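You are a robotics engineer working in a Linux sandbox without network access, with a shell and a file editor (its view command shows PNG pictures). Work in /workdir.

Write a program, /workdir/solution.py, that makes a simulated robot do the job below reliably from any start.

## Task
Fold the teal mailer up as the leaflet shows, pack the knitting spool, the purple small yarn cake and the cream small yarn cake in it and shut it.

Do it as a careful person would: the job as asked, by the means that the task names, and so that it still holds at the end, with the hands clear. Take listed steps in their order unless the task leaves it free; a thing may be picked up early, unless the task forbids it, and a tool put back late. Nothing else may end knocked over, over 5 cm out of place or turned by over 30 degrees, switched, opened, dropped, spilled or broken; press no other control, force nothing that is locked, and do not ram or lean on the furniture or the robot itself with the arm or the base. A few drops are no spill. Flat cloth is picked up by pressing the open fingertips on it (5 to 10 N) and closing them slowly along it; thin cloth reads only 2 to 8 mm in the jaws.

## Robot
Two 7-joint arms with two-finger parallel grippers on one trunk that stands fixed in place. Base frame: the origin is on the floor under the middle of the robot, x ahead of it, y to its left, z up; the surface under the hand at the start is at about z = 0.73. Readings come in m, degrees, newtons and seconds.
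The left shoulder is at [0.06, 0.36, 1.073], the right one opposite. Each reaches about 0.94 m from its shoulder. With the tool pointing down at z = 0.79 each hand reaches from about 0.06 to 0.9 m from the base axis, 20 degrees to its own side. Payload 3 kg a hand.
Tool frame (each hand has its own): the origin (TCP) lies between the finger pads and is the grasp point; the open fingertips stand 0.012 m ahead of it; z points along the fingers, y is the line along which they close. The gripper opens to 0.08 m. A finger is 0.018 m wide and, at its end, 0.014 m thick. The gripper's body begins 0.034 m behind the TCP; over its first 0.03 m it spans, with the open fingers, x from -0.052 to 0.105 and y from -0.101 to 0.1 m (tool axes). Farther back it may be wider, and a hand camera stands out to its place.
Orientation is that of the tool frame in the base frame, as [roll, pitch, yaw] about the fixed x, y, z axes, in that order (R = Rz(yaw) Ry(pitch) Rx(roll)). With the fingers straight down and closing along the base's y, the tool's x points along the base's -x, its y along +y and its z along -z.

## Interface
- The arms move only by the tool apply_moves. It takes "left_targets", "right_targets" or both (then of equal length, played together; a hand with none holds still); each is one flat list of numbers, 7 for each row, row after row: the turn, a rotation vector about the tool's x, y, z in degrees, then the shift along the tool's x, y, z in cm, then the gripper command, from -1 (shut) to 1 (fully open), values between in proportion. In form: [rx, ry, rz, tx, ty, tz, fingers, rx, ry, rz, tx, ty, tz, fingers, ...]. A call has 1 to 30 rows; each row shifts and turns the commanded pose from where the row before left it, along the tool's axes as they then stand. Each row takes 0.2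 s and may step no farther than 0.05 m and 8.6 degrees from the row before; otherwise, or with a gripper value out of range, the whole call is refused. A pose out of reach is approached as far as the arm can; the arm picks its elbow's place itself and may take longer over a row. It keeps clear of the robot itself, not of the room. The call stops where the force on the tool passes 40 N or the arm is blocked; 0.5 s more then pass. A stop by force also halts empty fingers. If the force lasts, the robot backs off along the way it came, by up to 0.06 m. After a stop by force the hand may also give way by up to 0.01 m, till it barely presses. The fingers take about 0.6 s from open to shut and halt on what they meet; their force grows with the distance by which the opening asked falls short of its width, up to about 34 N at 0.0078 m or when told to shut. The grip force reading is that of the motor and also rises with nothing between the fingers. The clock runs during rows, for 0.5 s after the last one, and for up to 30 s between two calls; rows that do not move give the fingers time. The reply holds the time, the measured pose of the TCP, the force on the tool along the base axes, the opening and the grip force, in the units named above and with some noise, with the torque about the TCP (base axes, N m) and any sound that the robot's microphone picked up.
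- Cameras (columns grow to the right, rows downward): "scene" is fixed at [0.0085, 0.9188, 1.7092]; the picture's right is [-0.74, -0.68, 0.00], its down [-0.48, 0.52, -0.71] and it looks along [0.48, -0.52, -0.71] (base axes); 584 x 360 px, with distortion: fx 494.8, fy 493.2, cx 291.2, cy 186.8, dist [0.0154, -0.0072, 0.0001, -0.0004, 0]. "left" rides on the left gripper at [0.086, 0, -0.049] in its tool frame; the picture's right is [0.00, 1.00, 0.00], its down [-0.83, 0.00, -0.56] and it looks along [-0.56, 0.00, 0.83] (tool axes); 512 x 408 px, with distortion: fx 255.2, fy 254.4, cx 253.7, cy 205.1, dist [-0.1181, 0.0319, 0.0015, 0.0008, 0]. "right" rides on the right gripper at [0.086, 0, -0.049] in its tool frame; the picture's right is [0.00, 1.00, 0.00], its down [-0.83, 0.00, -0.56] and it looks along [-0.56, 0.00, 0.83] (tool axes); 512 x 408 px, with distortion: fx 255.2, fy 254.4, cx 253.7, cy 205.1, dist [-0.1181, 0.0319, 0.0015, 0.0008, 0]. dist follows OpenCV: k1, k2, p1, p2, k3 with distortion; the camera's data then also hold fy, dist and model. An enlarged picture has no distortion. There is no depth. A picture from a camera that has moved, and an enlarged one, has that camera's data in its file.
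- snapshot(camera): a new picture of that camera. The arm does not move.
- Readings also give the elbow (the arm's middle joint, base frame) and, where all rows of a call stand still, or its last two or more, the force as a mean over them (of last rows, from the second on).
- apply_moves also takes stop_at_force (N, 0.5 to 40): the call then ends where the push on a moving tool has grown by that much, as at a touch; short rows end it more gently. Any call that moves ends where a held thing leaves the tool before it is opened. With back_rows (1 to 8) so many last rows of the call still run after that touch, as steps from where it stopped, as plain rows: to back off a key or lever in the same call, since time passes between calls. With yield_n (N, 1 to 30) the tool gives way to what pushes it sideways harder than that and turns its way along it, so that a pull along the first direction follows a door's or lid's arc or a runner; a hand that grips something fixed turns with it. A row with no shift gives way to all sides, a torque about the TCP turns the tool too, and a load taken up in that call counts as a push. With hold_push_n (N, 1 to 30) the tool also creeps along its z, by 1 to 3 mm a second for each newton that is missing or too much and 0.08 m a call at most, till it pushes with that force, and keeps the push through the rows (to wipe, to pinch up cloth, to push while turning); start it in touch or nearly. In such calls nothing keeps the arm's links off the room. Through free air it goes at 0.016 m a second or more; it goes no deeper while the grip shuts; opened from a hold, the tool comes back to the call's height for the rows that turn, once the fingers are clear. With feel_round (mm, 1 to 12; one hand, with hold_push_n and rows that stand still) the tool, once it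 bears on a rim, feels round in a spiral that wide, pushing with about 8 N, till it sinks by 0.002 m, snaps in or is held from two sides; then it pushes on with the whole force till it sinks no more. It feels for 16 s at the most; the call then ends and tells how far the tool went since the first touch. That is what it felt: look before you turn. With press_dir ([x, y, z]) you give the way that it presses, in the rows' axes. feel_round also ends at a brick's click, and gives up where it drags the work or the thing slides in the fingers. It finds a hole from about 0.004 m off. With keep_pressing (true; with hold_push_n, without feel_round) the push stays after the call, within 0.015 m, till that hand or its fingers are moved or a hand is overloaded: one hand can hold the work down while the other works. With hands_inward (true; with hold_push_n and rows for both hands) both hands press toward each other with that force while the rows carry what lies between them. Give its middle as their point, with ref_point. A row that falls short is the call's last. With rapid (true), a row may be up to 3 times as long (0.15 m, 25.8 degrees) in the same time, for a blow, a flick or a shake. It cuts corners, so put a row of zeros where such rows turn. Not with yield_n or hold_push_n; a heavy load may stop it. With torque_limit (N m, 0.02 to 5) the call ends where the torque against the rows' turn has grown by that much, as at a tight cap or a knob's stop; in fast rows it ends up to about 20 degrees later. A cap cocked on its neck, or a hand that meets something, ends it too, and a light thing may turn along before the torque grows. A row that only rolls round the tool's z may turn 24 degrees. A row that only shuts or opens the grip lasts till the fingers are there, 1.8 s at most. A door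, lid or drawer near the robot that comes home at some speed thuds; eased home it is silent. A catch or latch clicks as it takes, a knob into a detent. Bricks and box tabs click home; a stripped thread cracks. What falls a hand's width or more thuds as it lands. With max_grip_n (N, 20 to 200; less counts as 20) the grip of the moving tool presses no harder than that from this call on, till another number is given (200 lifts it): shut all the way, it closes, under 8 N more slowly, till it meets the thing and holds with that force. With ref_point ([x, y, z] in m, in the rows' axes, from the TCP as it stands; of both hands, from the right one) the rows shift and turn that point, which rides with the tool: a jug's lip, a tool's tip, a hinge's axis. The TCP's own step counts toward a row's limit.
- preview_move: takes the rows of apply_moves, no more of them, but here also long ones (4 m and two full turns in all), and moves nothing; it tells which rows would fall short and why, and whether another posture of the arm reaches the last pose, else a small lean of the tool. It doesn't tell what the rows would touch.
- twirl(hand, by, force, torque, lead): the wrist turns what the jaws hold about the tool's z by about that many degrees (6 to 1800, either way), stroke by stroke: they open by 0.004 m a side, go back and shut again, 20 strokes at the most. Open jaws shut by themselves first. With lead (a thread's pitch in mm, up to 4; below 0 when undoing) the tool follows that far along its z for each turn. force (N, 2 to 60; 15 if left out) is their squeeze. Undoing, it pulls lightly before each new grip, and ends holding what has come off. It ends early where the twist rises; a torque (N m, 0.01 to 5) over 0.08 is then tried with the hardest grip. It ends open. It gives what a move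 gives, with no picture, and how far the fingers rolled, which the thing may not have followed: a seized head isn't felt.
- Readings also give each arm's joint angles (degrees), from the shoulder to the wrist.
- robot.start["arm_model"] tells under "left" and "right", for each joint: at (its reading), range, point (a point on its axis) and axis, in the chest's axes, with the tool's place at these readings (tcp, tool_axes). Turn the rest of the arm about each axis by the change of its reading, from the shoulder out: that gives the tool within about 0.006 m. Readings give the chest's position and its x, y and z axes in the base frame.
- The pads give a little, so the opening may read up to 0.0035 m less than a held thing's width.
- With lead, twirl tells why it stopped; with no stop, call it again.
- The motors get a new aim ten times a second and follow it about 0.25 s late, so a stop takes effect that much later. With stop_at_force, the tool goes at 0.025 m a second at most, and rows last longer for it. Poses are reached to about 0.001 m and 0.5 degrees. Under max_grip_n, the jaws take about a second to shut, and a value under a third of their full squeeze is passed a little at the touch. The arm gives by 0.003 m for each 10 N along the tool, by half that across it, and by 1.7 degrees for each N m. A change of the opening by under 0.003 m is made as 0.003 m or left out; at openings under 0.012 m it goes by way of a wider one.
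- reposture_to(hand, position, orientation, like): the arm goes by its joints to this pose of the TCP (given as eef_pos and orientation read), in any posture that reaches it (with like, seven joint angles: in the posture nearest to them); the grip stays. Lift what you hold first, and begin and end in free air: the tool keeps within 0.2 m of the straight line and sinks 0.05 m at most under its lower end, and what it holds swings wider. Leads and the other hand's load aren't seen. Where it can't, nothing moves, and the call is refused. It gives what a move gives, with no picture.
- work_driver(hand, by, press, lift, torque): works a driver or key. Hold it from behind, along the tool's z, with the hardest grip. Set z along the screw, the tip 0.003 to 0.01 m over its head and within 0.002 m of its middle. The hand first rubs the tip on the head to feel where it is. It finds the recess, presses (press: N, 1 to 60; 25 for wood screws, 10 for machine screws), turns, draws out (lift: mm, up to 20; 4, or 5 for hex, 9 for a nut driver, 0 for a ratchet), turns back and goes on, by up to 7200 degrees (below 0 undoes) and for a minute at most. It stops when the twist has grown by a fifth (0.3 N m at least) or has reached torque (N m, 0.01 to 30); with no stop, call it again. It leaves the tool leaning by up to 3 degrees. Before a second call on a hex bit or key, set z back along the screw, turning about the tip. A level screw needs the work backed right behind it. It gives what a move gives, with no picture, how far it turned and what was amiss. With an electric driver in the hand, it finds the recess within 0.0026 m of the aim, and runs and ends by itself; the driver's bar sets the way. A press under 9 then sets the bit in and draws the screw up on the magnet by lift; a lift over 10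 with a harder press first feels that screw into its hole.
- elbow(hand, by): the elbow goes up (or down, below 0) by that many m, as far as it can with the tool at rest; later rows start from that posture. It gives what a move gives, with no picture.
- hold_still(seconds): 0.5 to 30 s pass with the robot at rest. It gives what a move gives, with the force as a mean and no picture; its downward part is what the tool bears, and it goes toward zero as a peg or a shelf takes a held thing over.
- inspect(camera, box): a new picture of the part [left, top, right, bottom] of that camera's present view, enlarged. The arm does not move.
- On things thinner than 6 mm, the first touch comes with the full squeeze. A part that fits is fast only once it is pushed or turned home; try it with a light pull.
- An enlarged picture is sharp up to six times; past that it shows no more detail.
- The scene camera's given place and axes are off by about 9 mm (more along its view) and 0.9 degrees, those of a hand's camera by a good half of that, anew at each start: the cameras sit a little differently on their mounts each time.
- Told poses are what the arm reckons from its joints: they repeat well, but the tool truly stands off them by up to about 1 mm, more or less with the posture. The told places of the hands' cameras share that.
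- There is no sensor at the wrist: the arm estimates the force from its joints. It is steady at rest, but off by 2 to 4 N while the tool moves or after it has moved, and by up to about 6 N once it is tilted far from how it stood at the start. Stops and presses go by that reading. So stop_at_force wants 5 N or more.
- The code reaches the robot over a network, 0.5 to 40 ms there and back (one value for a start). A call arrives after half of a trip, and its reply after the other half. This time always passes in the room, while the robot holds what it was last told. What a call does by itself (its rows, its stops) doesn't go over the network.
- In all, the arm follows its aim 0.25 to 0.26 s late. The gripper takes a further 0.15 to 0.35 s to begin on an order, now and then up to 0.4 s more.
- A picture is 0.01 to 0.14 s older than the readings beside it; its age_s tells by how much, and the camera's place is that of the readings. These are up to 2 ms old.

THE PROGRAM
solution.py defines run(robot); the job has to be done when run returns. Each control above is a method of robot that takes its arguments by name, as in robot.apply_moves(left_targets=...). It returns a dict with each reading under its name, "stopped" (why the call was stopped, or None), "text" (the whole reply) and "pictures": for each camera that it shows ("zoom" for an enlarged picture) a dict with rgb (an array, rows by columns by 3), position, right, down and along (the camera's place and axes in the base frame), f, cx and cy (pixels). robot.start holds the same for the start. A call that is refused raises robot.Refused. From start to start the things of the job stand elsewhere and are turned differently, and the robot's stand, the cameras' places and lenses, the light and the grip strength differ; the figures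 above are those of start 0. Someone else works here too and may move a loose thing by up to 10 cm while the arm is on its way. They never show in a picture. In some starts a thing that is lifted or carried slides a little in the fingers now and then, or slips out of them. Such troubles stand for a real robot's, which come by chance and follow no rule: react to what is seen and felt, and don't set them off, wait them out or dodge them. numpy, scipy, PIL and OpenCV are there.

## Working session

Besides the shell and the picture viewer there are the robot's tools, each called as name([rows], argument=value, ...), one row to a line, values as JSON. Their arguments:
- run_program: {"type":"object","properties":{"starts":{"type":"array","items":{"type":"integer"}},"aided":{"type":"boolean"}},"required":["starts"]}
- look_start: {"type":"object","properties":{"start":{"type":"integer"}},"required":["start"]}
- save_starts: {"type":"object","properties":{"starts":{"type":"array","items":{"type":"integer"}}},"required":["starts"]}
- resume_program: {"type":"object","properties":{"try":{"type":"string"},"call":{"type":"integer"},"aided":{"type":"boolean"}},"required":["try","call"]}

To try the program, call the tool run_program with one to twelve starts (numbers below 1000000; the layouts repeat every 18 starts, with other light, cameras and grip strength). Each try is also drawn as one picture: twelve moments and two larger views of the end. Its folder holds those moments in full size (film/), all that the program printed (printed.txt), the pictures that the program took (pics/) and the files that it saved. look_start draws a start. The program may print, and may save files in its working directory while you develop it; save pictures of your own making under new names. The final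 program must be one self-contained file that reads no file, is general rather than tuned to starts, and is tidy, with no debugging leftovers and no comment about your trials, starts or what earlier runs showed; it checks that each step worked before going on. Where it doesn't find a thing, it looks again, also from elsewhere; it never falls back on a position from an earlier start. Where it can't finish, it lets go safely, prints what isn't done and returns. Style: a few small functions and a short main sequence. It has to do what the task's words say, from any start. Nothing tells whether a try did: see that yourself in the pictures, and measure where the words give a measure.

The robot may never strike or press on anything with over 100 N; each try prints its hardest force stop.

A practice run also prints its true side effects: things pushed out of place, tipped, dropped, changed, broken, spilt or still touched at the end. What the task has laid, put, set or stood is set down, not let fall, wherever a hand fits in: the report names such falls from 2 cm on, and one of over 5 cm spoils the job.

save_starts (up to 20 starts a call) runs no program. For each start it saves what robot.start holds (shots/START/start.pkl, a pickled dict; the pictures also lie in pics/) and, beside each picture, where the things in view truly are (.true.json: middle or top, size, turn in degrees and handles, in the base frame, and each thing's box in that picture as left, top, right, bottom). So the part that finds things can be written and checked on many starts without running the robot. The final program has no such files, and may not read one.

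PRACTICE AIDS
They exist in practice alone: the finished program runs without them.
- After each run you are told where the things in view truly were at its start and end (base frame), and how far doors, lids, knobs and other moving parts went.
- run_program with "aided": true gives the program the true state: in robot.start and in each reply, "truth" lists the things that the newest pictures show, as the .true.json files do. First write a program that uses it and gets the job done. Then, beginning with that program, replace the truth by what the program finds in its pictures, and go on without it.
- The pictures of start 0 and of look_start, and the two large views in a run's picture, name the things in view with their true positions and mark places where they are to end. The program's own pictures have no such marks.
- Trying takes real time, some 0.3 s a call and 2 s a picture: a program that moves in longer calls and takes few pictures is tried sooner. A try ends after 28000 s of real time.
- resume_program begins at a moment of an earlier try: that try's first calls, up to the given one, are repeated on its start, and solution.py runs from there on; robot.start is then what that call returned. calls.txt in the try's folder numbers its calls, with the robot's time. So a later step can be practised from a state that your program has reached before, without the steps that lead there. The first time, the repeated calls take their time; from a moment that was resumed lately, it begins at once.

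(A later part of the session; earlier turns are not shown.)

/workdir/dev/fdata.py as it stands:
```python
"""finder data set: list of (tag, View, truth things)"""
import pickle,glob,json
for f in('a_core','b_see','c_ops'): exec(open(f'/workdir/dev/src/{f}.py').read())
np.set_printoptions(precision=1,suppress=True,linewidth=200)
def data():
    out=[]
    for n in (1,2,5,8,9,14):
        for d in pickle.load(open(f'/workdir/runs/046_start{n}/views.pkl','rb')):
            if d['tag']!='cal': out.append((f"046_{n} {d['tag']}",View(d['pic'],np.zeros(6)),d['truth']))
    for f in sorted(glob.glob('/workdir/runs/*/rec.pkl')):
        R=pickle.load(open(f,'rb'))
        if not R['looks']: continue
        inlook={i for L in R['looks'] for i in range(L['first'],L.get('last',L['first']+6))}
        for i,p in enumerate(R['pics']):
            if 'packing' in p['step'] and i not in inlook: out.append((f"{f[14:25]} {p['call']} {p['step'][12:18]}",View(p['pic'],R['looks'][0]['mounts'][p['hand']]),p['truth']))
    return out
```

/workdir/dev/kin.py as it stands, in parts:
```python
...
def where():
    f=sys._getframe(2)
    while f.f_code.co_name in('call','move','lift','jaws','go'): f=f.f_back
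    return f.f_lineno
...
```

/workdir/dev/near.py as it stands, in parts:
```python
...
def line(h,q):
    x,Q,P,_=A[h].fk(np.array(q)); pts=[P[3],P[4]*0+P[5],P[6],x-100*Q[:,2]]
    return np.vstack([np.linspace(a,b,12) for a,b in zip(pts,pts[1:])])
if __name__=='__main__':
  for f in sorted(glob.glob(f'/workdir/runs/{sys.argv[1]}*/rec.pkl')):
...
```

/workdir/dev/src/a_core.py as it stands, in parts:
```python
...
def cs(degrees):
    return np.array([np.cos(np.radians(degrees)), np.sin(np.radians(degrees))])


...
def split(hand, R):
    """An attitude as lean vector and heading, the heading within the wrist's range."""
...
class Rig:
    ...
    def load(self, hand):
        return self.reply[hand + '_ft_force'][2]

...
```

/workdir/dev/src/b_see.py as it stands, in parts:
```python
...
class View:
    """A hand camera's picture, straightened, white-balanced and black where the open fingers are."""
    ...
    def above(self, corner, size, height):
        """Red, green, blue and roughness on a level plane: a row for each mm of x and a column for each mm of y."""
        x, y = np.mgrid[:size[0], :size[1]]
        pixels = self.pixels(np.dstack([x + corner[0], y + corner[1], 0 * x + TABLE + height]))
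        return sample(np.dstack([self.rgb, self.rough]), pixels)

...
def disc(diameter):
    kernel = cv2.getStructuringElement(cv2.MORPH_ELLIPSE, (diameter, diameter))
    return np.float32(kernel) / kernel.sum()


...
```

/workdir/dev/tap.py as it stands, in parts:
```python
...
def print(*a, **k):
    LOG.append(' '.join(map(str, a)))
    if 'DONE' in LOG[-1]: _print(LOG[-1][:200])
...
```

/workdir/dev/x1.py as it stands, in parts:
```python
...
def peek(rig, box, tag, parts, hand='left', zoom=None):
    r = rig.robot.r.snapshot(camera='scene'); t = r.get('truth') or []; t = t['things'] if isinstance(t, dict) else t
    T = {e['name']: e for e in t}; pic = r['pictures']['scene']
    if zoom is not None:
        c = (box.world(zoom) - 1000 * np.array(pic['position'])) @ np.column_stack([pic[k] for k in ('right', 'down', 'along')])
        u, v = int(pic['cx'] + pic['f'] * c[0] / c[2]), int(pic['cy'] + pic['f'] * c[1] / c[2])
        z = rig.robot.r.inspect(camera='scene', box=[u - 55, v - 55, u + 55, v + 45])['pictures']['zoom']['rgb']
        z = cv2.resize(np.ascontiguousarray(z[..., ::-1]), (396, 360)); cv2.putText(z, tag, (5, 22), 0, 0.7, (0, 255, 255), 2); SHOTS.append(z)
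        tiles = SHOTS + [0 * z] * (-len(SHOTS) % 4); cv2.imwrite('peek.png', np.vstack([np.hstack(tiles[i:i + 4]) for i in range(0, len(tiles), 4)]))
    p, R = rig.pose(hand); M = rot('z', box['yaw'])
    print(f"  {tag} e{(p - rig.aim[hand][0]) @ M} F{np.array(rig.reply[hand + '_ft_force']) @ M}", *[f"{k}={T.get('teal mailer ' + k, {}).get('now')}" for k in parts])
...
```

View /workdir/v/a.png

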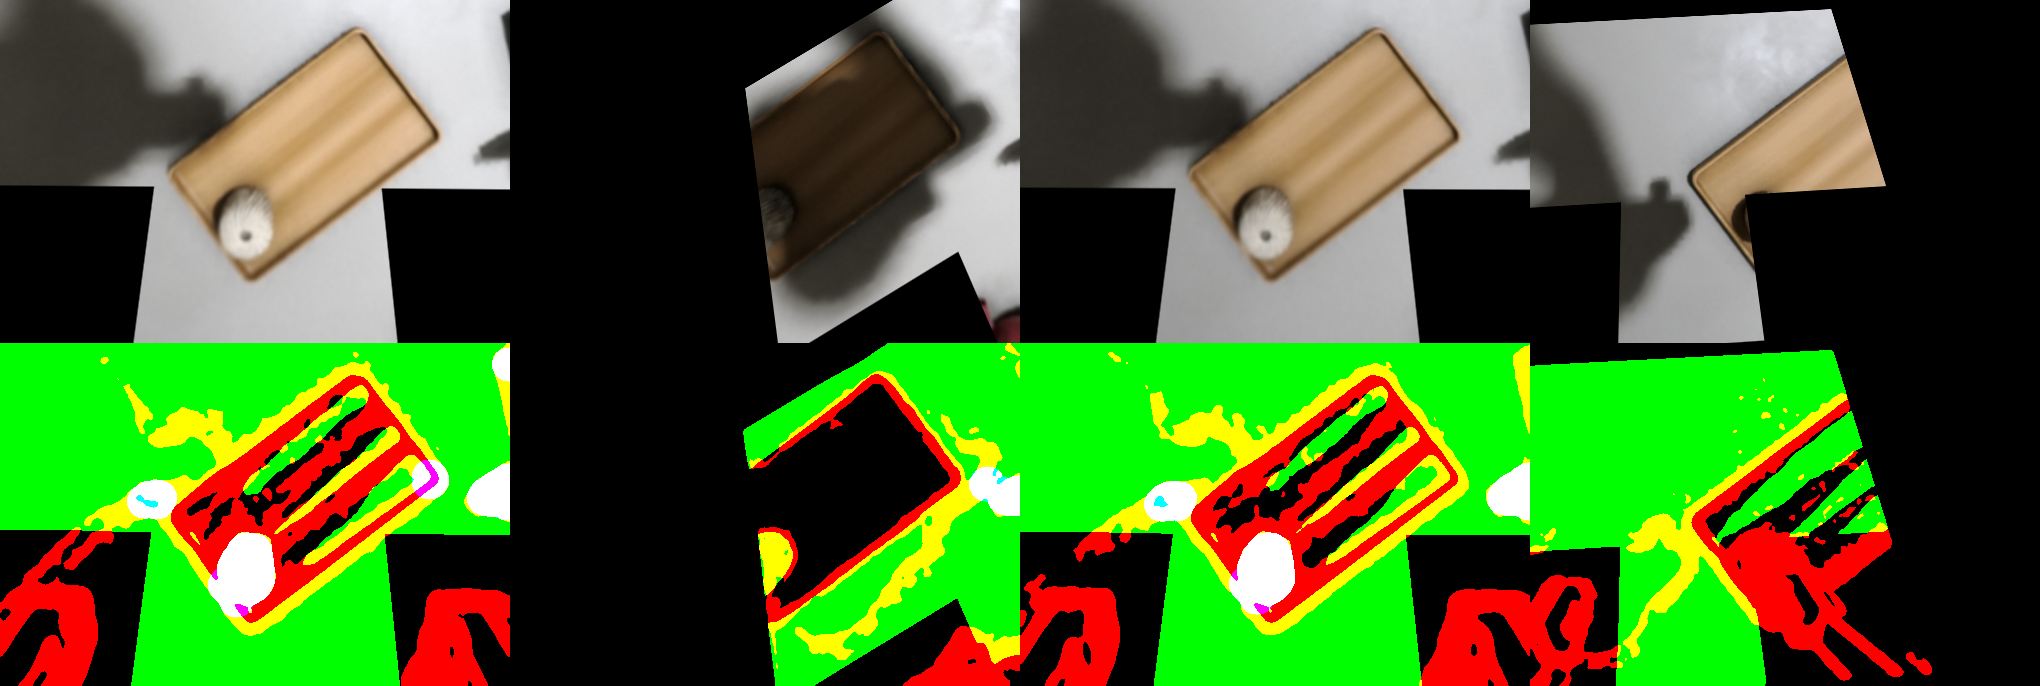

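save_starts(starts=[100,101,102,103,104,105,106,107,108,109,110,111,112,113,114,115,116,117,118,119])

```text
shots/100: start.pkl, pics/000_scene.true.json, pics/000_right.true.json, pics/000_left.true.json
shots/101: start.pkl, pics/000_scene.true.json, pics/000_right.true.json, pics/000_left.true.json
shots/102: start.pkl, pics/000_scene.true.json, pics/000_right.true.json, pics/000_left.true.json
shots/103: start.pkl, pics/000_scene.true.json, pics/000_right.true.json, pics/000_left.true.json
shots/104: start.pkl, pics/000_scene.true.json, pics/000_right.true.json, pics/000_left.true.json
shots/105: start.pkl, pics/000_scene.true.json, pics/000_right.true.json, pics/000_left.true.json
shots/106: start.pkl, pics/000_scene.true.json, pics/000_right.true.json, pics/000_left.true.json
shots/107: start.pkl, pics/000_scene.true.json, pics/000_right.true.json, pics/000_left.true.json
shots/108: start.pkl, pics/000_scene.true.json, pics/000_right.true.json, pics/000_left.true.json
shots/109: start.pkl, pics/000_scene.true.json, pics/000_right.true.json, pics/000_left.true.json
shots/110: start.pkl, pics/000_scene.true.json, pics/000_right.true.json, pics/000_left.true.json
shots/111: start.pkl, pics/000_scene.true.json, pics/000_right.true.json, pics/000_left.true.json
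shots/112: start.pkl, pics/000_scene.true.json, pics/000_right.true.json, pics/000_left.true.json
shots/113: start.pkl, pics/000_scene.true.json, pics/000_right.true.json, pics/000_left.true.json
shots/114: start.pkl, pics/000_scene.true.json, pics/000_right.true.json, pics/000_left.true.json
shots/115: start.pkl, pics/000_scene.true.json, pics/000_right.true.json, pics/000_left.true.json
shots/116: start.pkl, pics/000_scene.true.json, pics/000_right.true.json, pics/000_left.true.json
shots/117: start.pkl, pics/000_scene.true.json, pics/000_right.true.json, pics/000_left.true.json
shots/118: start.pkl, pics/000_scene.true.json, pics/000_right.true.json, pics/000_left.true.json
shots/119: start.pkl, pics/000_scene.true.json, pics/000_right.true.json, pics/000_left.true.json
```

save_starts(starts=[120,121,122,123,124,125,126,127,128,129,130,131,132,133,134,135,136,137,138,139])

```text
shots/120: start.pkl, pics/000_scene.true.json, pics/000_right.true.json, pics/000_left.true.json
shots/121: start.pkl, pics/000_scene.true.json, pics/000_right.true.json, pics/000_left.true.json
shots/122: start.pkl, pics/000_scene.true.json, pics/000_right.true.json, pics/000_left.true.json
shots/123: start.pkl, pics/000_scene.true.json, pics/000_right.true.json, pics/000_left.true.json
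shots/124: start.pkl, pics/000_scene.true.json, pics/000_right.true.json, pics/000_left.true.json
shots/125: start.pkl, pics/000_scene.true.json, pics/000_right.true.json, pics/000_left.true.json
shots/126: start.pkl, pics/000_scene.true.json, pics/000_right.true.json, pics/000_left.true.json
shots/127: start.pkl, pics/000_scene.true.json, pics/000_right.true.json, pics/000_left.true.json
shots/128: start.pkl, pics/000_scene.true.json, pics/000_right.true.json, pics/000_left.true.json
shots/129: start.pkl, pics/000_scene.true.json, pics/000_right.true.json, pics/000_left.true.json
shots/130: start.pkl, pics/000_scene.true.json, pics/000_right.true.json, pics/000_left.true.json
shots/131: start.pkl, pics/000_scene.true.json, pics/000_right.true.json, pics/000_left.true.json
shots/132: start.pkl, pics/000_scene.true.json, pics/000_right.true.json, pics/000_left.true.json
shots/133: start.pkl, pics/000_scene.true.json, pics/000_right.true.json, pics/000_left.true.json
shots/134: start.pkl, pics/000_scene.true.json, pics/000_right.true.json, pics/000_left.true.json
shots/135: start.pkl, pics/000_scene.true.json, pics/000_right.true.json, pics/000_left.true.json
shots/136: start.pkl, pics/000_scene.true.json, pics/000_right.true.json, pics/000_left.true.json
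shots/137: start.pkl, pics/000_scene.true.json, pics/000_right.true.json, pics/000_left.true.json
shots/138: start.pkl, pics/000_scene.true.json, pics/000_right.true.json, pics/000_left.true.json
shots/139: start.pkl, pics/000_scene.true.json, pics/000_right.true.json, pics/000_left.true.json
```

```bash
cd /workdir; ls shots | tr '\n' ' '; ls shots/100/pics; cat dev/f1.py
```

```text
0 1 10 100 101 102 103 104 105 106 107 108 109 11 110 111 112 113 114 115 116 117 118 119 12 120 121 122 123 124 125 126 127 128 129 13 130 131 132 133 134 135 136 137 138 139 14 15 16 17 2 3 4 5 6 7 8 9 000_left.json
000_left.png
000_left.true.json
000_right.json
000_right.png
000_right.true.json
000_scene.json
000_scene.png
000_scene.true.json
exec(open('/workdir/dev/fdata.py').read())
D=data()
def mk(thr,gap,band,blur,mode):
    def f(image):
        r, g, b, rough = cv2.split(cv2.GaussianBlur(image, (0, 0), 1.5))
        pale = (r > 0.85 * g) & (r < 1.18 * g) & (b > 0.68 * r) & (b < 1.05 * g) & (g > 12)
        if mode==0: return find_cake(solid(pale & (rough > thr), gap, band))
        m=solid(pale & (rough > thr), gap, 3); near=cv2.dilate(solid(m,1,band),np.uint8(disc(41)>0))
        return find_cake(m*near)
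    return f
for par in [(1.6,11,31,0,0),(1.4,11,35,0,0),(1.4,15,39,0,0),(1.3,11,39,0,0),(1.3,7,35,0,0),(1.4,11,31,0,1),(1.3,11,35,0,1)]:
  f=mk(*par); errs=[]; miss=[]; false=[]
  for tag,v,T in D:
    T=T['things'] if isinstance(T,dict) else T
    corner=np.array([450,-450])
    its=[1000*np.array(e['centre'][:2]) for e in T if 'cake' in e['name']]
    im=v.above(corner,(420,470),31); p=f(im)
    cream=[c for c in its if 0<=c[0]-450<420 and 0<=c[1]+450<470 and (lambda q:q[2]<1.1*q[1])(cv2.blur(im,(25,25))[tuple(np.int32(c-corner))])]
    if cream and p and np.linalg.norm(p[0]+corner-cream[0])<25: errs.append(round(np.linalg.norm(p[0]+corner-cream[0])))
    elif p: false.append(tag[:15])
    elif cream and im[tuple(np.int32(cream[0]-corner))][1]>0: miss.append(tag[:15])
  print(par,errs,'miss',miss,'false',false)
```

```bash
cd /workdir; cat > dev/fset.py <<'EOF'
"""build the finder data set -> dev/fset.pkl: dict(tag,pic,mount,edge,cream,purple,spool)"""
exec(open('/workdir/dev/fdata.py').read())
EDGES=[382,432,532,382,382,432,382,432,432,432,382,432,432,432,382,382,432,482]
out=[]
def add(tag,pic,mount,T,n,extra=()):
    T=T['things'] if isinstance(T,dict) else T
    cakes={tuple(e['centre']) for e in list(T)+list(extra) if 'cake' in e['name']}; v=View(pic,mount); d=dict(tag=tag,pic=pic,mount=mount,edge=EDGES[n%18],cakes=[1000*np.array(c) for c in cakes],spool=None)
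    for e in T:
        if 'spool' in e['name']: d['spool']=(1000*np.array(e['centre']),e['yaw'])
    out.append(d)
for n in (1,2,5,8,9,14):
    for d in pickle.load(open(f'/workdir/runs/046_start{n}/views.pkl','rb')):
        if d['tag']!='cal': add(f"046_{n} {d['tag']}",d['pic'],np.zeros(6),d['truth'],n)
for f in sorted(glob.glob('/workdir/runs/*/rec.pkl')):
    R=pickle.load(open(f,'rb')); n=int(f.split('/')[-2].split('start')[1])
    if not R['looks']: continue
    inlook={i for L in R['looks'] for i in range(L['first'],L.get('last',L['first']+6))}
    for i,p in enumerate(R['pics']):
        if 'packing' in p['step'] and i not in inlook: add(f"{f[14:17]}_{n} {p['call']}",p['pic'],R['looks'][0]['mounts'][p['hand']],p['truth'],n)
for f in sorted(glob.glob('/workdir/shots/*/start.pkl')):
    n=int(f.split('/')[-2]); s=pickle.load(open(f,'rb')); g=lambda c:(lambda t:t['things'] if isinstance(t,dict) else t)(json.load(open(f'/workdir/shots/{n}/pics/000_{c}.true.json')))
    add(f'shot{n}',s['pictures']['right'],np.zeros(6),g('right'),n)
for d in out:
    v=View(d['pic'],d['mount']); d['cream']=d['purple']=None
    for c in d['cakes']:
        im=v.above(c[:2]-15,(30,30),38)[...,:3].reshape(-1,3); ok=im[:,1]>0
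        if ok.mean()<0.3 or c[1]>60: continue
        r,g,b=np.median(im[ok],0); d['purple' if b>1.2*g else 'cream']=c[:2]
        if b<=1.2*g: d['seen']=(v.above(c[:2]-30,(60,60),31)[...,1]>0)[np.hypot(*(np.mgrid[:60,:60]-30))<29].mean()
pickle.dump(out,open('/workdir/dev/fset.pkl','wb')); print(len(out),sum(d['cream'] is not None for d in out),sum(d.get('seen',0)>0.95 for d in out))
tiles=[]
for d in out:
    if d.get('seen',0)>0.95 and (d['tag'].startswith(('shot1','084'))):
        v=View(d['pic'],d['mount']); im=v.above(d['cream']-55,(110,110),31)[...,2::-1]; t=np.uint8(255*(np.clip(im,0,255)/255)**0.7).copy(); cv2.putText(t,d['tag'],(1,10),0,0.35,(0,0,255)); tiles.append(t)
tiles+=[0*tiles[0]]*(-len(tiles)%14)
cv2.imwrite('/workdir/v/a.png',np.vstack([np.hstack(tiles[i:i+14]) for i in range(0,len(tiles),14)]))
EOF
python dev/fset.py
```

```text
238 193 180
```

View /workdir/v/a.png

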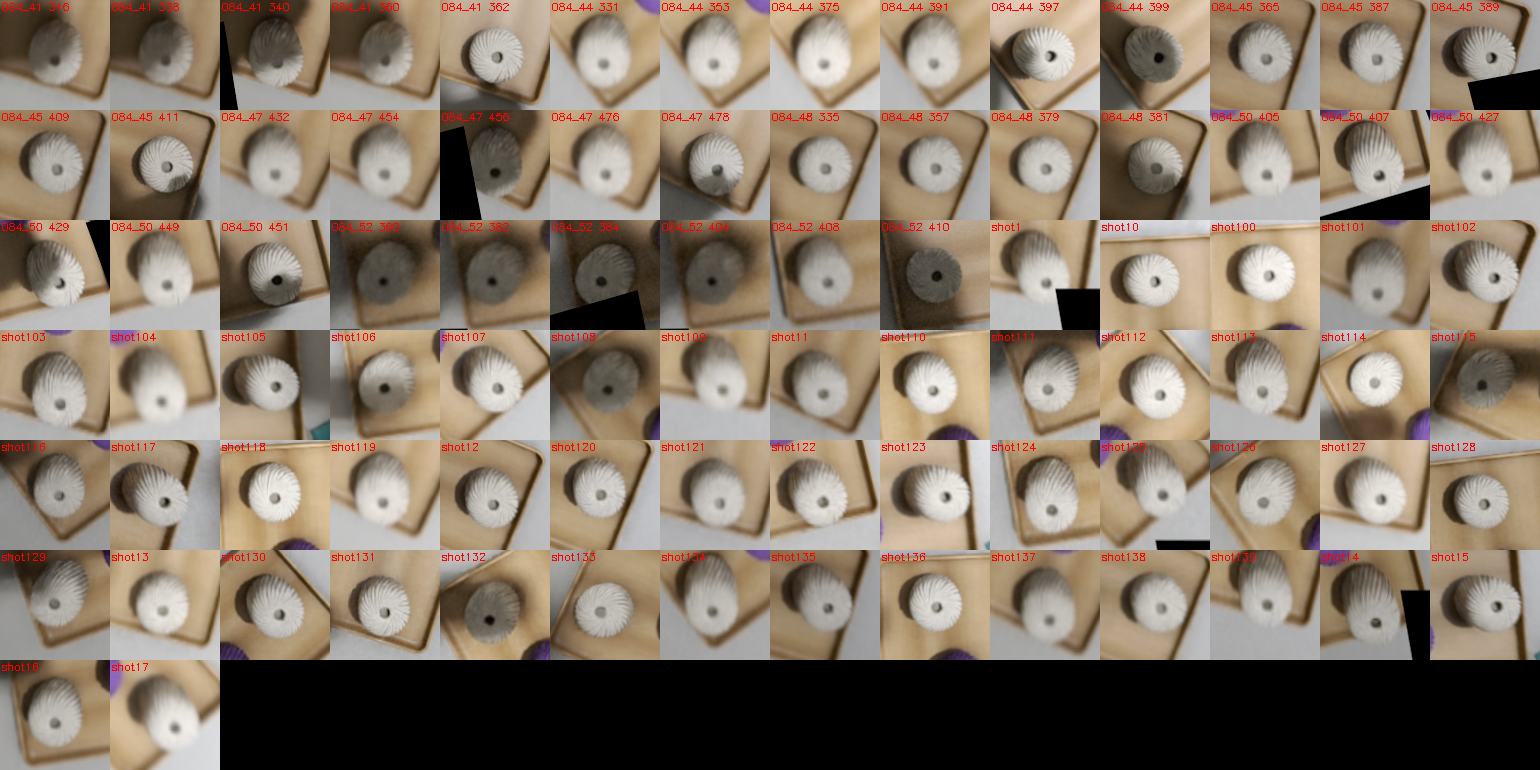

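```bash
cd /workdir; cat > dev/f4.py <<'EOF'
exec(open('/workdir/dev/fdata.py').read())
D=pickle.load(open('/workdir/dev/fset.pkl','rb'))
IM=[]
for d in D:
    v=View(d['pic'],d['mount']); low=np.array([d['edge']+5,-470]); IM.append((low,v.above(low,np.int32(np.array([880,60])-low),42)[...,:3]))
def score(image,ri,ro,k,blur):
    r, g, b = cv2.split(cv2.GaussianBlur(image, (0, 0), blur))
    pale = (r > 0.8 * g) & (r < 1.25 * g) & (b > 0.62 * r) & (b < 1.1 * g) & (g > 12)
    light = np.log(g + 8)
    def ring(a, radius): return np.array([np.roll(a, np.int32(np.round(radius * cs(t))), (0, 1)) for t in range(0, 360, 30)])
    return np.sort(ring(light, ro) - ring(light, ri), 0)[k] * (ring(pale, 13).sum(0)>=11)
for par in [(2,9,0,1.2),(3,9,0,1.2),(3,8,0,1),(2,9,1,1.2),(2,10,0,1.5),(0,9,0,1.5),(0,9,1,1.5)]:
    hit=[];neg=[];err=[]
    for d,(low,im) in zip(D,IM):
        S=score(im,*par); c=d['cream']
        if c is not None:
            m=np.hypot(*(np.indices(S.shape)-(c-low)[:,None,None]))<16
            if d['seen']>0.9 and m.any():
                hit.append((round(float(S[m].max()),2),d['tag'])); err.append(np.linalg.norm(np.unravel_index(np.argmax(cv2.GaussianBlur(S*m,(0,0),1)),S.shape)+low-c))
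            S=S*~m
        neg.append((round(float(S.max()),2),d['tag'],tuple((np.unravel_index(S.argmax(),S.shape)+low).tolist())))
    print(par,'\n  hits',sorted(hit)[:7],'\n  neg',sorted(neg)[::-1][:7],'\n  err',np.percentile(err,(50,90,100)))
EOF
python dev/f4.py
```

```text
(2, 9, 0, 1.2) 
  hits [(-0.0, '061_21 428'), (0.04, '084_41 340'), (0.11, '046_5 tray'), (0.14, '046_1 near'), (0.15, '060_20 321'), (0.16, '046_2 near'), (0.18, '046_14 near')] 
  neg [(0.77, '084_50 429', (569, -147)), (0.73, '046_1 near', (528, -138)), (0.71, '084_50 407', (560, -148)), (0.68, '046_5 near', (492, -180)), (0.65, '061_21 430', (512, -107)), (0.63, 'shot122', (557, -151)), (0.62, '061_31 388', (496, -171))] 
  err [  2.2   7.8 325. ]
(3, 9, 0, 1.2) 
  hits [(0.01, '061_21 428'), (0.02, '046_14 near'), (0.05, '046_1 near'), (0.05, '084_41 340'), (0.1, '046_14 near'), (0.1, '046_5 tray'), (0.1, '060_20 321')] 
  neg [(0.52, 'shot132', (390, -230)), (0.5, 'shot103', (495, -154)), (0.47, '058_19 306', (525, -136)), (0.45, '084_50 429', (572, -146)), (0.42, '046_5 near', (506, -149)), (0.41, '046_9 near', (640, -142)), (0.41, '046_5 near', (676, -277))] 
  err [  2.2   8.1 505. ]
(3, 8, 0, 1) 
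  hits [(0.01, '046_14 near'), (0.04, '061_21 428'), (0.06, '084_41 340'), (0.07, '046_1 near'), (0.08, '046_5 tray'), (0.11, '046_14 near'), (0.11, '060_20 321')] 
  neg [(0.49, 'shot103', (495, -154)), (0.46, 'shot132', (390, -230)), (0.44, '058_19 306', (525, -136)), (0.39, '046_5 near', (506, -149)), (0.38, '084_50 429', (571, -146)), (0.37, 'shot5', (497, -145)), (0.37, '084_50 451', (670, -119))] 
  err [  2.    8.1 505. ]
(2, 9, 1, 1.2) 
  hits [(0.07, '084_41 340'), (0.1, '061_21 428'), (0.15, '046_1 near'), (0.19, '046_2 near'), (0.19, '046_5 tray'), (0.21, '061_21 472'), (0.22, '084_41 338')] 
  neg [(1.14, '061_24 451', (402, -467)), (1.12, '068_33 325', (541, -97)), (1.09, 'shot123', (465, -100)), (1.09, '084_50 427', (399, -468)), (1.09, '061_24 429', (405, -468)), (1.08, '061_33 377', (542, -97)), (1.06, '061_24 473', (400, -468))] 
  err [ 2.2  7.6 15.3]
(2, 10, 0, 1.5) 
  hits [(-0.0, '061_21 428'), (0.03, '084_41 340'), (0.05, '046_1 near'), (0.08, '046_2 near'), (0.1, '046_5 tray'), (0.15, '061_21 450'), (0.16, '046_14 near')] 
  neg [(0.65, 'shot103', (495, -154)), (0.64, 'shot132', (389, -230)), (0.64, '061_21 430', (512, -107)), (0.64, '046_5 near', (506, -149)), (0.63, '084_50 429', (569, -147)), (0.63, '084_50 407', (560, -148)), (0.6, 'shot122', (557, -151))] 
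  err [  2.2   8.  381.2]
(0, 9, 0, 1.5) 
  hits [(-0.0, '061_21 428'), (0.02, '084_41 340'), (0.04, '046_1 near'), (0.06, '046_2 near'), (0.1, '046_5 tray'), (0.1, '061_21 450'), (0.16, '046_5 near')] 
  neg [(0.75, '061_21 430', (512, -107)), (0.72, '084_50 429', (569, -147)), (0.72, '046_1 near', (529, -138)), (0.67, 'shot132', (389, -229)), (0.66, '084_50 407', (560, -148)), (0.65, 'shot122', (558, -151)), (0.65, '060_20 321', (602, -75))] 
  err [  2.2   8.  381.2]
(0, 9, 1, 1.5) 
  hits [(-0.0, '061_21 428'), (0.06, '084_41 340'), (0.07, '046_1 near'), (0.1, '046_2 near'), (0.16, '061_21 450'), (0.17, '061_21 472'), (0.19, '084_41 338')] 
  neg [(1.34, '061_24 451', (404, -467)), (1.33, '061_24 473', (402, -468)), (1.33, '061_24 429', (404, -467)), (1.31, '084_50 427', (401, -468)), (1.3, '084_50 449', (399, -468)), (1.22, '084_41 316', (452, -468)), (1.22, '058_28 458', (427, -468))] 
  err [  2.2   7.8 325. ]
```

```bash
cd /workdir; cat > dev/f5.py <<'EOF'
src=open('/workdir/dev/f4.py').read(); exec(src[:src.index('for par in')])
def sheet(score,n=24):
    hit=[];neg=[];err=[]
    for d,(low,im) in zip(D,IM):
        S=score(im); c=d['cream']; S[:15]=S[-15:]=0; S[:,:15]=S[:,-15:]=0
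        if c is not None:
            m=np.hypot(*(np.indices(S.shape)-(c-low)[:,None,None]))<16
            if d['seen']>0.9 and m.any():
                p=np.array(np.unravel_index(np.argmax(np.where(m,S,-9)),S.shape)); hit.append((round(float(S[m].max()),2),d['tag'],p,im)); err.append(np.linalg.norm(p+low-c))
            S=S*~m
        neg.append((round(float(S.max()),2),d['tag'],np.array(np.unravel_index(S.argmax(),S.shape)),im))
    hit.sort(key=lambda h:h[0]); neg.sort(key=lambda h:-h[0]); tiles=[]
    for s,tag,p,im in hit[:n//2]+neg[:n]:
        t=cv2.getRectSubPix(im,(64,64),(float(p[1]),float(p[0]))); t=cv2.resize(np.uint8(255*(np.clip(t[...,::-1],0,255)/255)**0.7),(128,128)); cv2.putText(t,f'{tag} {s}',(1,10),0,0.35,(0,0,255)); cv2.circle(t,(64,64),1,(0,255,0)); tiles.append(t)
    cv2.imwrite('/workdir/v/a.png',np.vstack([np.hstack(tiles[i:i+12]) for i in range(0,len(tiles),12)]))
    print('hits',[h[0] for h in hit[:15]],'median',hit[len(hit)//2][0],'neg',[h[0] for h in neg[:15]],'err',np.percentile(err,(50,90,100)))
if __name__=='__main__': sheet(lambda im:score(im,2,9,0,1.2))
EOF
python dev/f5.py
```

```text
hits [-0.0, 0.04, 0.11, 0.14, 0.15, 0.16, 0.18, 0.19, 0.19, 0.19, 0.21, 0.25, 0.26, 0.26, 0.28] median 0.51 neg [0.77, 0.73, 0.71, 0.68, 0.65, 0.63, 0.62, 0.61, 0.56, 0.54, 0.52, 0.52, 0.52, 0.5, 0.49] err [ 2.8  7.3 15.8]
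```

View /workdir/v/a.png

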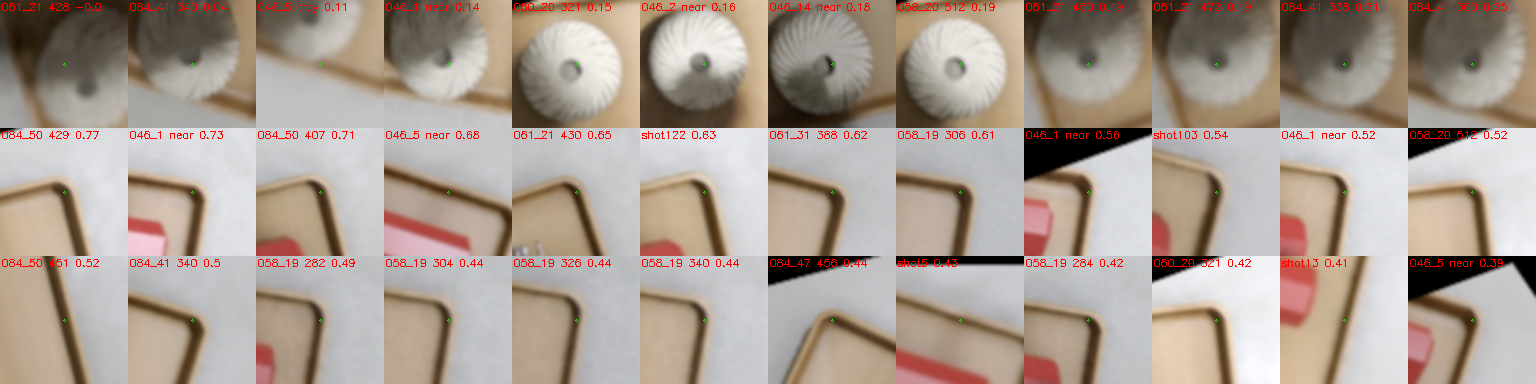

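```bash
cd /workdir; cat > dev/f6.py <<'EOF'
src=open('/workdir/dev/f5.py').read(); exec(src[:src.index("if __name__")])
def score(image,R=11,blur=1.0,sm=2,rg=1.25,br=0.62,dd=27,frac=0.97):
    r, g, b = cv2.split(cv2.GaussianBlur(image, (0, 0), blur))
    pale = (r > 0.8 * g) & (r < rg * g) & (b > br * r) & (b < 1.1 * g) & (g > 12)
    rays = [cv2.line(np.zeros((2*R+1, 2*R+1), np.uint8), (R, R), np.int32(R+.5 + R * cs(a)), 1) for a in range(0, 360, 20)]
    depth = np.log((np.min([cv2.dilate(g, ray) for ray in rays], 0) + 8) / (g + 8))
    return cv2.GaussianBlur(depth, (0, 0), sm) * (cv2.filter2D(np.float32(pale), -1, disc(dd)) > frac)
for k in (dict(R=13,sm=3),dict(rg=1.2,br=0.68),dict(dd=31,frac=0.95),dict(dd=23,frac=0.995),dict(R=13,sm=2.5,dd=25,frac=0.99)):
    print(k); sheet(lambda im:score(im,**k))
EOF
python dev/f6.py
```

```text
{'R': 13, 'sm': 3}
hits [0.0, 0.0, 0.0, 0.0, 0.0, 0.0, 0.0, 0.0, 0.0, 0.01, 0.01, 0.01, 0.01, 0.01, 0.01] median 0.38 neg [0.41, 0.27, 0.25, 0.24, 0.18, 0.1, 0.09, 0.09, 0.08, 0.08, 0.08, 0.08, 0.07, 0.06, 0.05] err [ 3.2 15.3 15.8]
{'rg': 1.2, 'br': 0.68}
hits [0.0, 0.0, 0.0, 0.0, 0.0, 0.0, 0.0, 0.0, 0.0, 0.0, 0.0, 0.0, 0.0, 0.0, 0.0] median 0.48 neg [0.5, 0.29, 0.28, 0.18, 0.12, 0.09, 0.08, 0.07, 0.07, 0.06, 0.05, 0.05, 0.05, 0.05, 0.05] err [ 3.2 15.3 15.8]
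{'dd': 31, 'frac': 0.95}
hits [0.0, 0.0, 0.0, 0.0, 0.0, 0.0, 0.0, 0.0, 0.0, 0.0, 0.01, 0.02, 0.02, 0.03, 0.03] median 0.5 neg [0.5, 0.29, 0.28, 0.18, 0.12, 0.12, 0.09, 0.09, 0.08, 0.08, 0.07, 0.07, 0.07, 0.07, 0.06] err [ 3.  13.1 15.8]
{'dd': 23, 'frac': 0.995}
hits [0.0, 0.0, 0.0, 0.0, 0.0, 0.0, 0.0, 0.0, 0.0, 0.0, 0.0, 0.0, 0.0, 0.0, 0.0] median 0.46 neg [0.5, 0.29, 0.28, 0.18, 0.12, 0.12, 0.09, 0.09, 0.08, 0.08, 0.07, 0.07, 0.07, 0.07, 0.06] err [ 3.4 15.2 15.8]
{'R': 13, 'sm': 2.5, 'dd': 25, 'frac': 0.99}
hits [0.0, 0.0, 0.0, 0.0, 0.0, 0.0, 0.0, 0.0, 0.0, 0.0, 0.0, 0.0, 0.0, 0.0, 0.0] median 0.42 neg [0.47, 0.31, 0.28, 0.24, 0.18, 0.1, 0.1, 0.09, 0.08, 0.08, 0.07, 0.06, 0.06, 0.06, 0.06] err [ 3.4 15.3 15.8]
```

View /workdir/v/a.png

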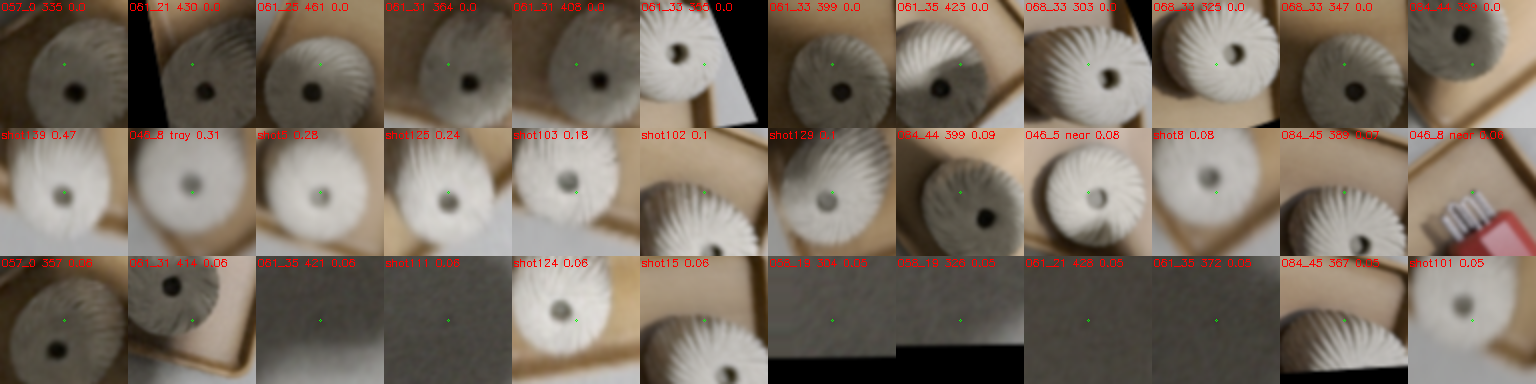

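```bash
cd /workdir; sed -i 's/\[:,None,None\]))<16/[:,None,None]))<34/' dev/f5.py; cat > dev/f6.py <<'EOF'
src=open('/workdir/dev/f5.py').read(); exec(src[:src.index("if __name__")])
def score(image,R=12,blur=1.0,sm=2,rg=1.25,br=0.62,ro=15,ri=8,frac=0.95):
    r, g, b = cv2.split(cv2.GaussianBlur(image, (0, 0), blur))
    pale = (r > 0.8 * g) & (r < rg * g) & (b > br * r) & (b < 1.1 * g) & (g > 12)
    rays = [cv2.line(np.zeros((2*R+1, 2*R+1), np.uint8), (R, R), np.int32(R+.5 + R * cs(a)), 1) for a in range(0, 360, 20)]
    depth = np.log((np.min([cv2.dilate(g, ray) for ray in rays], 0) + 8) / (g + 8))
    ring = np.float32(cv2.circle(np.zeros((31, 31), np.uint8), (15, 15), 12, 1, 5))
    return cv2.GaussianBlur(depth, (0, 0), sm) * (cv2.filter2D(np.float32(pale), -1, ring / ring.sum()) > frac)
for k in (dict(frac=0.9),dict(rg=1.2,br=0.68),dict(sm=3),dict()):
    print(k); sheet(lambda im:score(im,**k))
EOF
python dev/f6.py
```

```text
{'frac': 0.9}
hits [0.01, 0.04, 0.04, 0.06, 0.09, 0.1, 0.1, 0.11, 0.13, 0.18, 0.18, 0.19, 0.21, 0.28, 0.29] median 0.56 neg [0.13, 0.08, 0.07, 0.07, 0.07, 0.06, 0.05, 0.05, 0.05, 0.05, 0.05, 0.05, 0.05, 0.05, 0.05] err [ 2.2  7.8 23.3]
{'rg': 1.2, 'br': 0.68}
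hits [0.0, 0.0, 0.0, 0.01, 0.03, 0.04, 0.06, 0.09, 0.1, 0.11, 0.13, 0.18, 0.18, 0.19, 0.21] median 0.56 neg [0.08, 0.07, 0.07, 0.06, 0.05, 0.05, 0.05, 0.05, 0.05, 0.05, 0.05, 0.05, 0.05, 0.05, 0.05] err [ 2.2  7.8 34. ]
{'sm': 3}
hits [0.01, 0.02, 0.03, 0.03, 0.03, 0.05, 0.06, 0.06, 0.08, 0.11, 0.11, 0.12, 0.15, 0.16, 0.2] median 0.4 neg [0.08, 0.05, 0.04, 0.04, 0.04, 0.04, 0.04, 0.04, 0.04, 0.03, 0.03, 0.03, 0.03, 0.03, 0.03] err [ 2.2  7.6 16.6]
{}
hits [0.01, 0.03, 0.04, 0.06, 0.06, 0.09, 0.1, 0.11, 0.13, 0.18, 0.18, 0.19, 0.21, 0.28, 0.29] median 0.56 neg [0.13, 0.08, 0.07, 0.07, 0.06, 0.05, 0.05, 0.05, 0.05, 0.05, 0.05, 0.05, 0.05, 0.05, 0.05] err [ 2.2  7.6 16.6]
```

View /workdir/v/a.png

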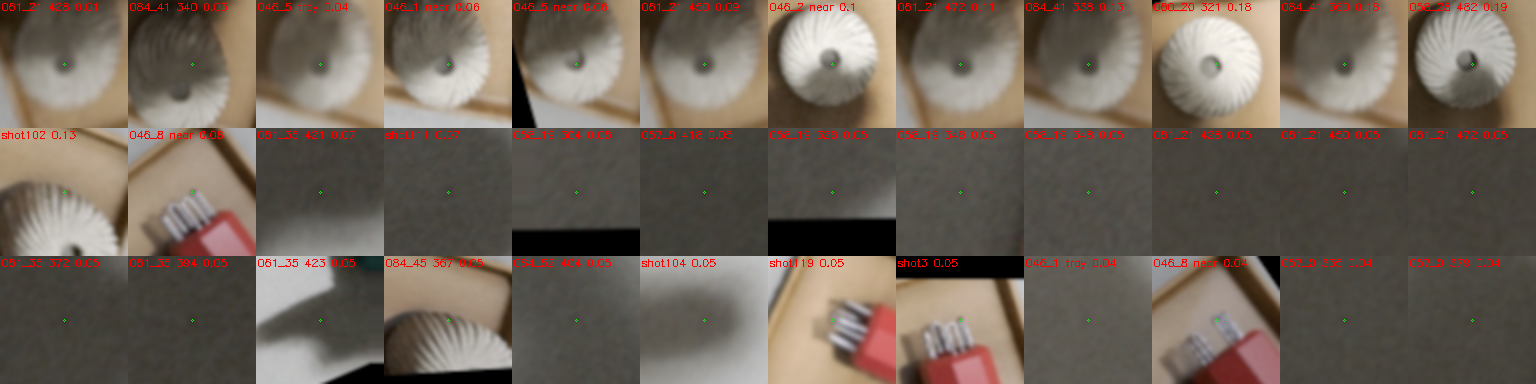

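```bash
cd /workdir; cat > dev/f6.py <<'EOF'
src=open('/workdir/dev/f5.py').read(); exec(src[:src.index("if __name__")])
def score(image,R=12,blur=1.0,sm=2,k=0,frac=0.95):
    r, g, b = cv2.split(cv2.GaussianBlur(image, (0, 0), blur))
    pale = (r > 0.8 * g) & (r < 1.25 * g) & (b > 0.62 * r) & (b < 1.1 * g) & (g > 12)
    rays = [cv2.line(np.zeros((2*R+1, 2*R+1), np.uint8), (R, R), np.int32(R+.5 + R * cs(a)), 1) for a in range(0, 360, 30)]
    depth = np.log((np.sort([cv2.dilate(g, ray) for ray in rays], 0)[:k+1].mean(0) + 8) / (g + 8))
    ring = np.float32(cv2.circle(np.zeros((31, 31), np.uint8), (15, 15), 12, 1, 5))
    return cv2.GaussianBlur(depth, (0, 0), sm) * (cv2.filter2D(np.float32(pale), -1, ring / ring.sum()) > frac)
for k in (dict(R=8,k=3),dict(R=8,k=5),dict(R=7,k=7),dict(R=9,k=4,sm=1.5),dict(R=9,k=4)):
    print(k); sheet(lambda im:score(im,**k))
EOF
python dev/f6.py
```

```text
{'R': 8, 'k': 3}
hits [0.06, 0.07, 0.11, 0.14, 0.16, 0.18, 0.19, 0.19, 0.21, 0.21, 0.22, 0.25, 0.26, 0.27, 0.28] median 0.46 neg [0.22, 0.17, 0.16, 0.16, 0.15, 0.15, 0.14, 0.13, 0.12, 0.12, 0.11, 0.11, 0.1, 0.1, 0.09] err [ 2.2  7.  14. ]
{'R': 8, 'k': 5}
hits [0.14, 0.17, 0.23, 0.25, 0.26, 0.29, 0.29, 0.3, 0.3, 0.3, 0.31, 0.32, 0.32, 0.33, 0.33] median 0.52 neg [0.31, 0.31, 0.28, 0.27, 0.25, 0.25, 0.24, 0.23, 0.23, 0.22, 0.22, 0.22, 0.21, 0.21, 0.2] err [ 2.2  7.3 13.4]
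{'R': 7, 'k': 7}
hits [0.26, 0.29, 0.29, 0.3, 0.3, 0.3, 0.31, 0.31, 0.31, 0.31, 0.32, 0.32, 0.32, 0.33, 0.33] median 0.49 neg [0.35, 0.33, 0.33, 0.33, 0.31, 0.29, 0.29, 0.29, 0.29, 0.29, 0.28, 0.28, 0.28, 0.28, 0.27] err [ 2.2  7.6 30.9]
{'R': 9, 'k': 4, 'sm': 1.5}
hits [0.13, 0.15, 0.24, 0.24, 0.26, 0.28, 0.3, 0.32, 0.32, 0.32, 0.34, 0.37, 0.37, 0.38, 0.39] median 0.64 neg [0.37, 0.34, 0.32, 0.31, 0.3, 0.3, 0.27, 0.26, 0.26, 0.26, 0.24, 0.24, 0.24, 0.23, 0.23] err [ 2.2  7.3 13.4]
{'R': 9, 'k': 4}
hits [0.11, 0.11, 0.19, 0.2, 0.21, 0.24, 0.25, 0.27, 0.28, 0.28, 0.3, 0.32, 0.33, 0.34, 0.34] median 0.55 neg [0.33, 0.3, 0.29, 0.27, 0.27, 0.26, 0.24, 0.23, 0.23, 0.22, 0.21, 0.21, 0.21, 0.21, 0.2] err [ 2.2  7.3 13.4]
```

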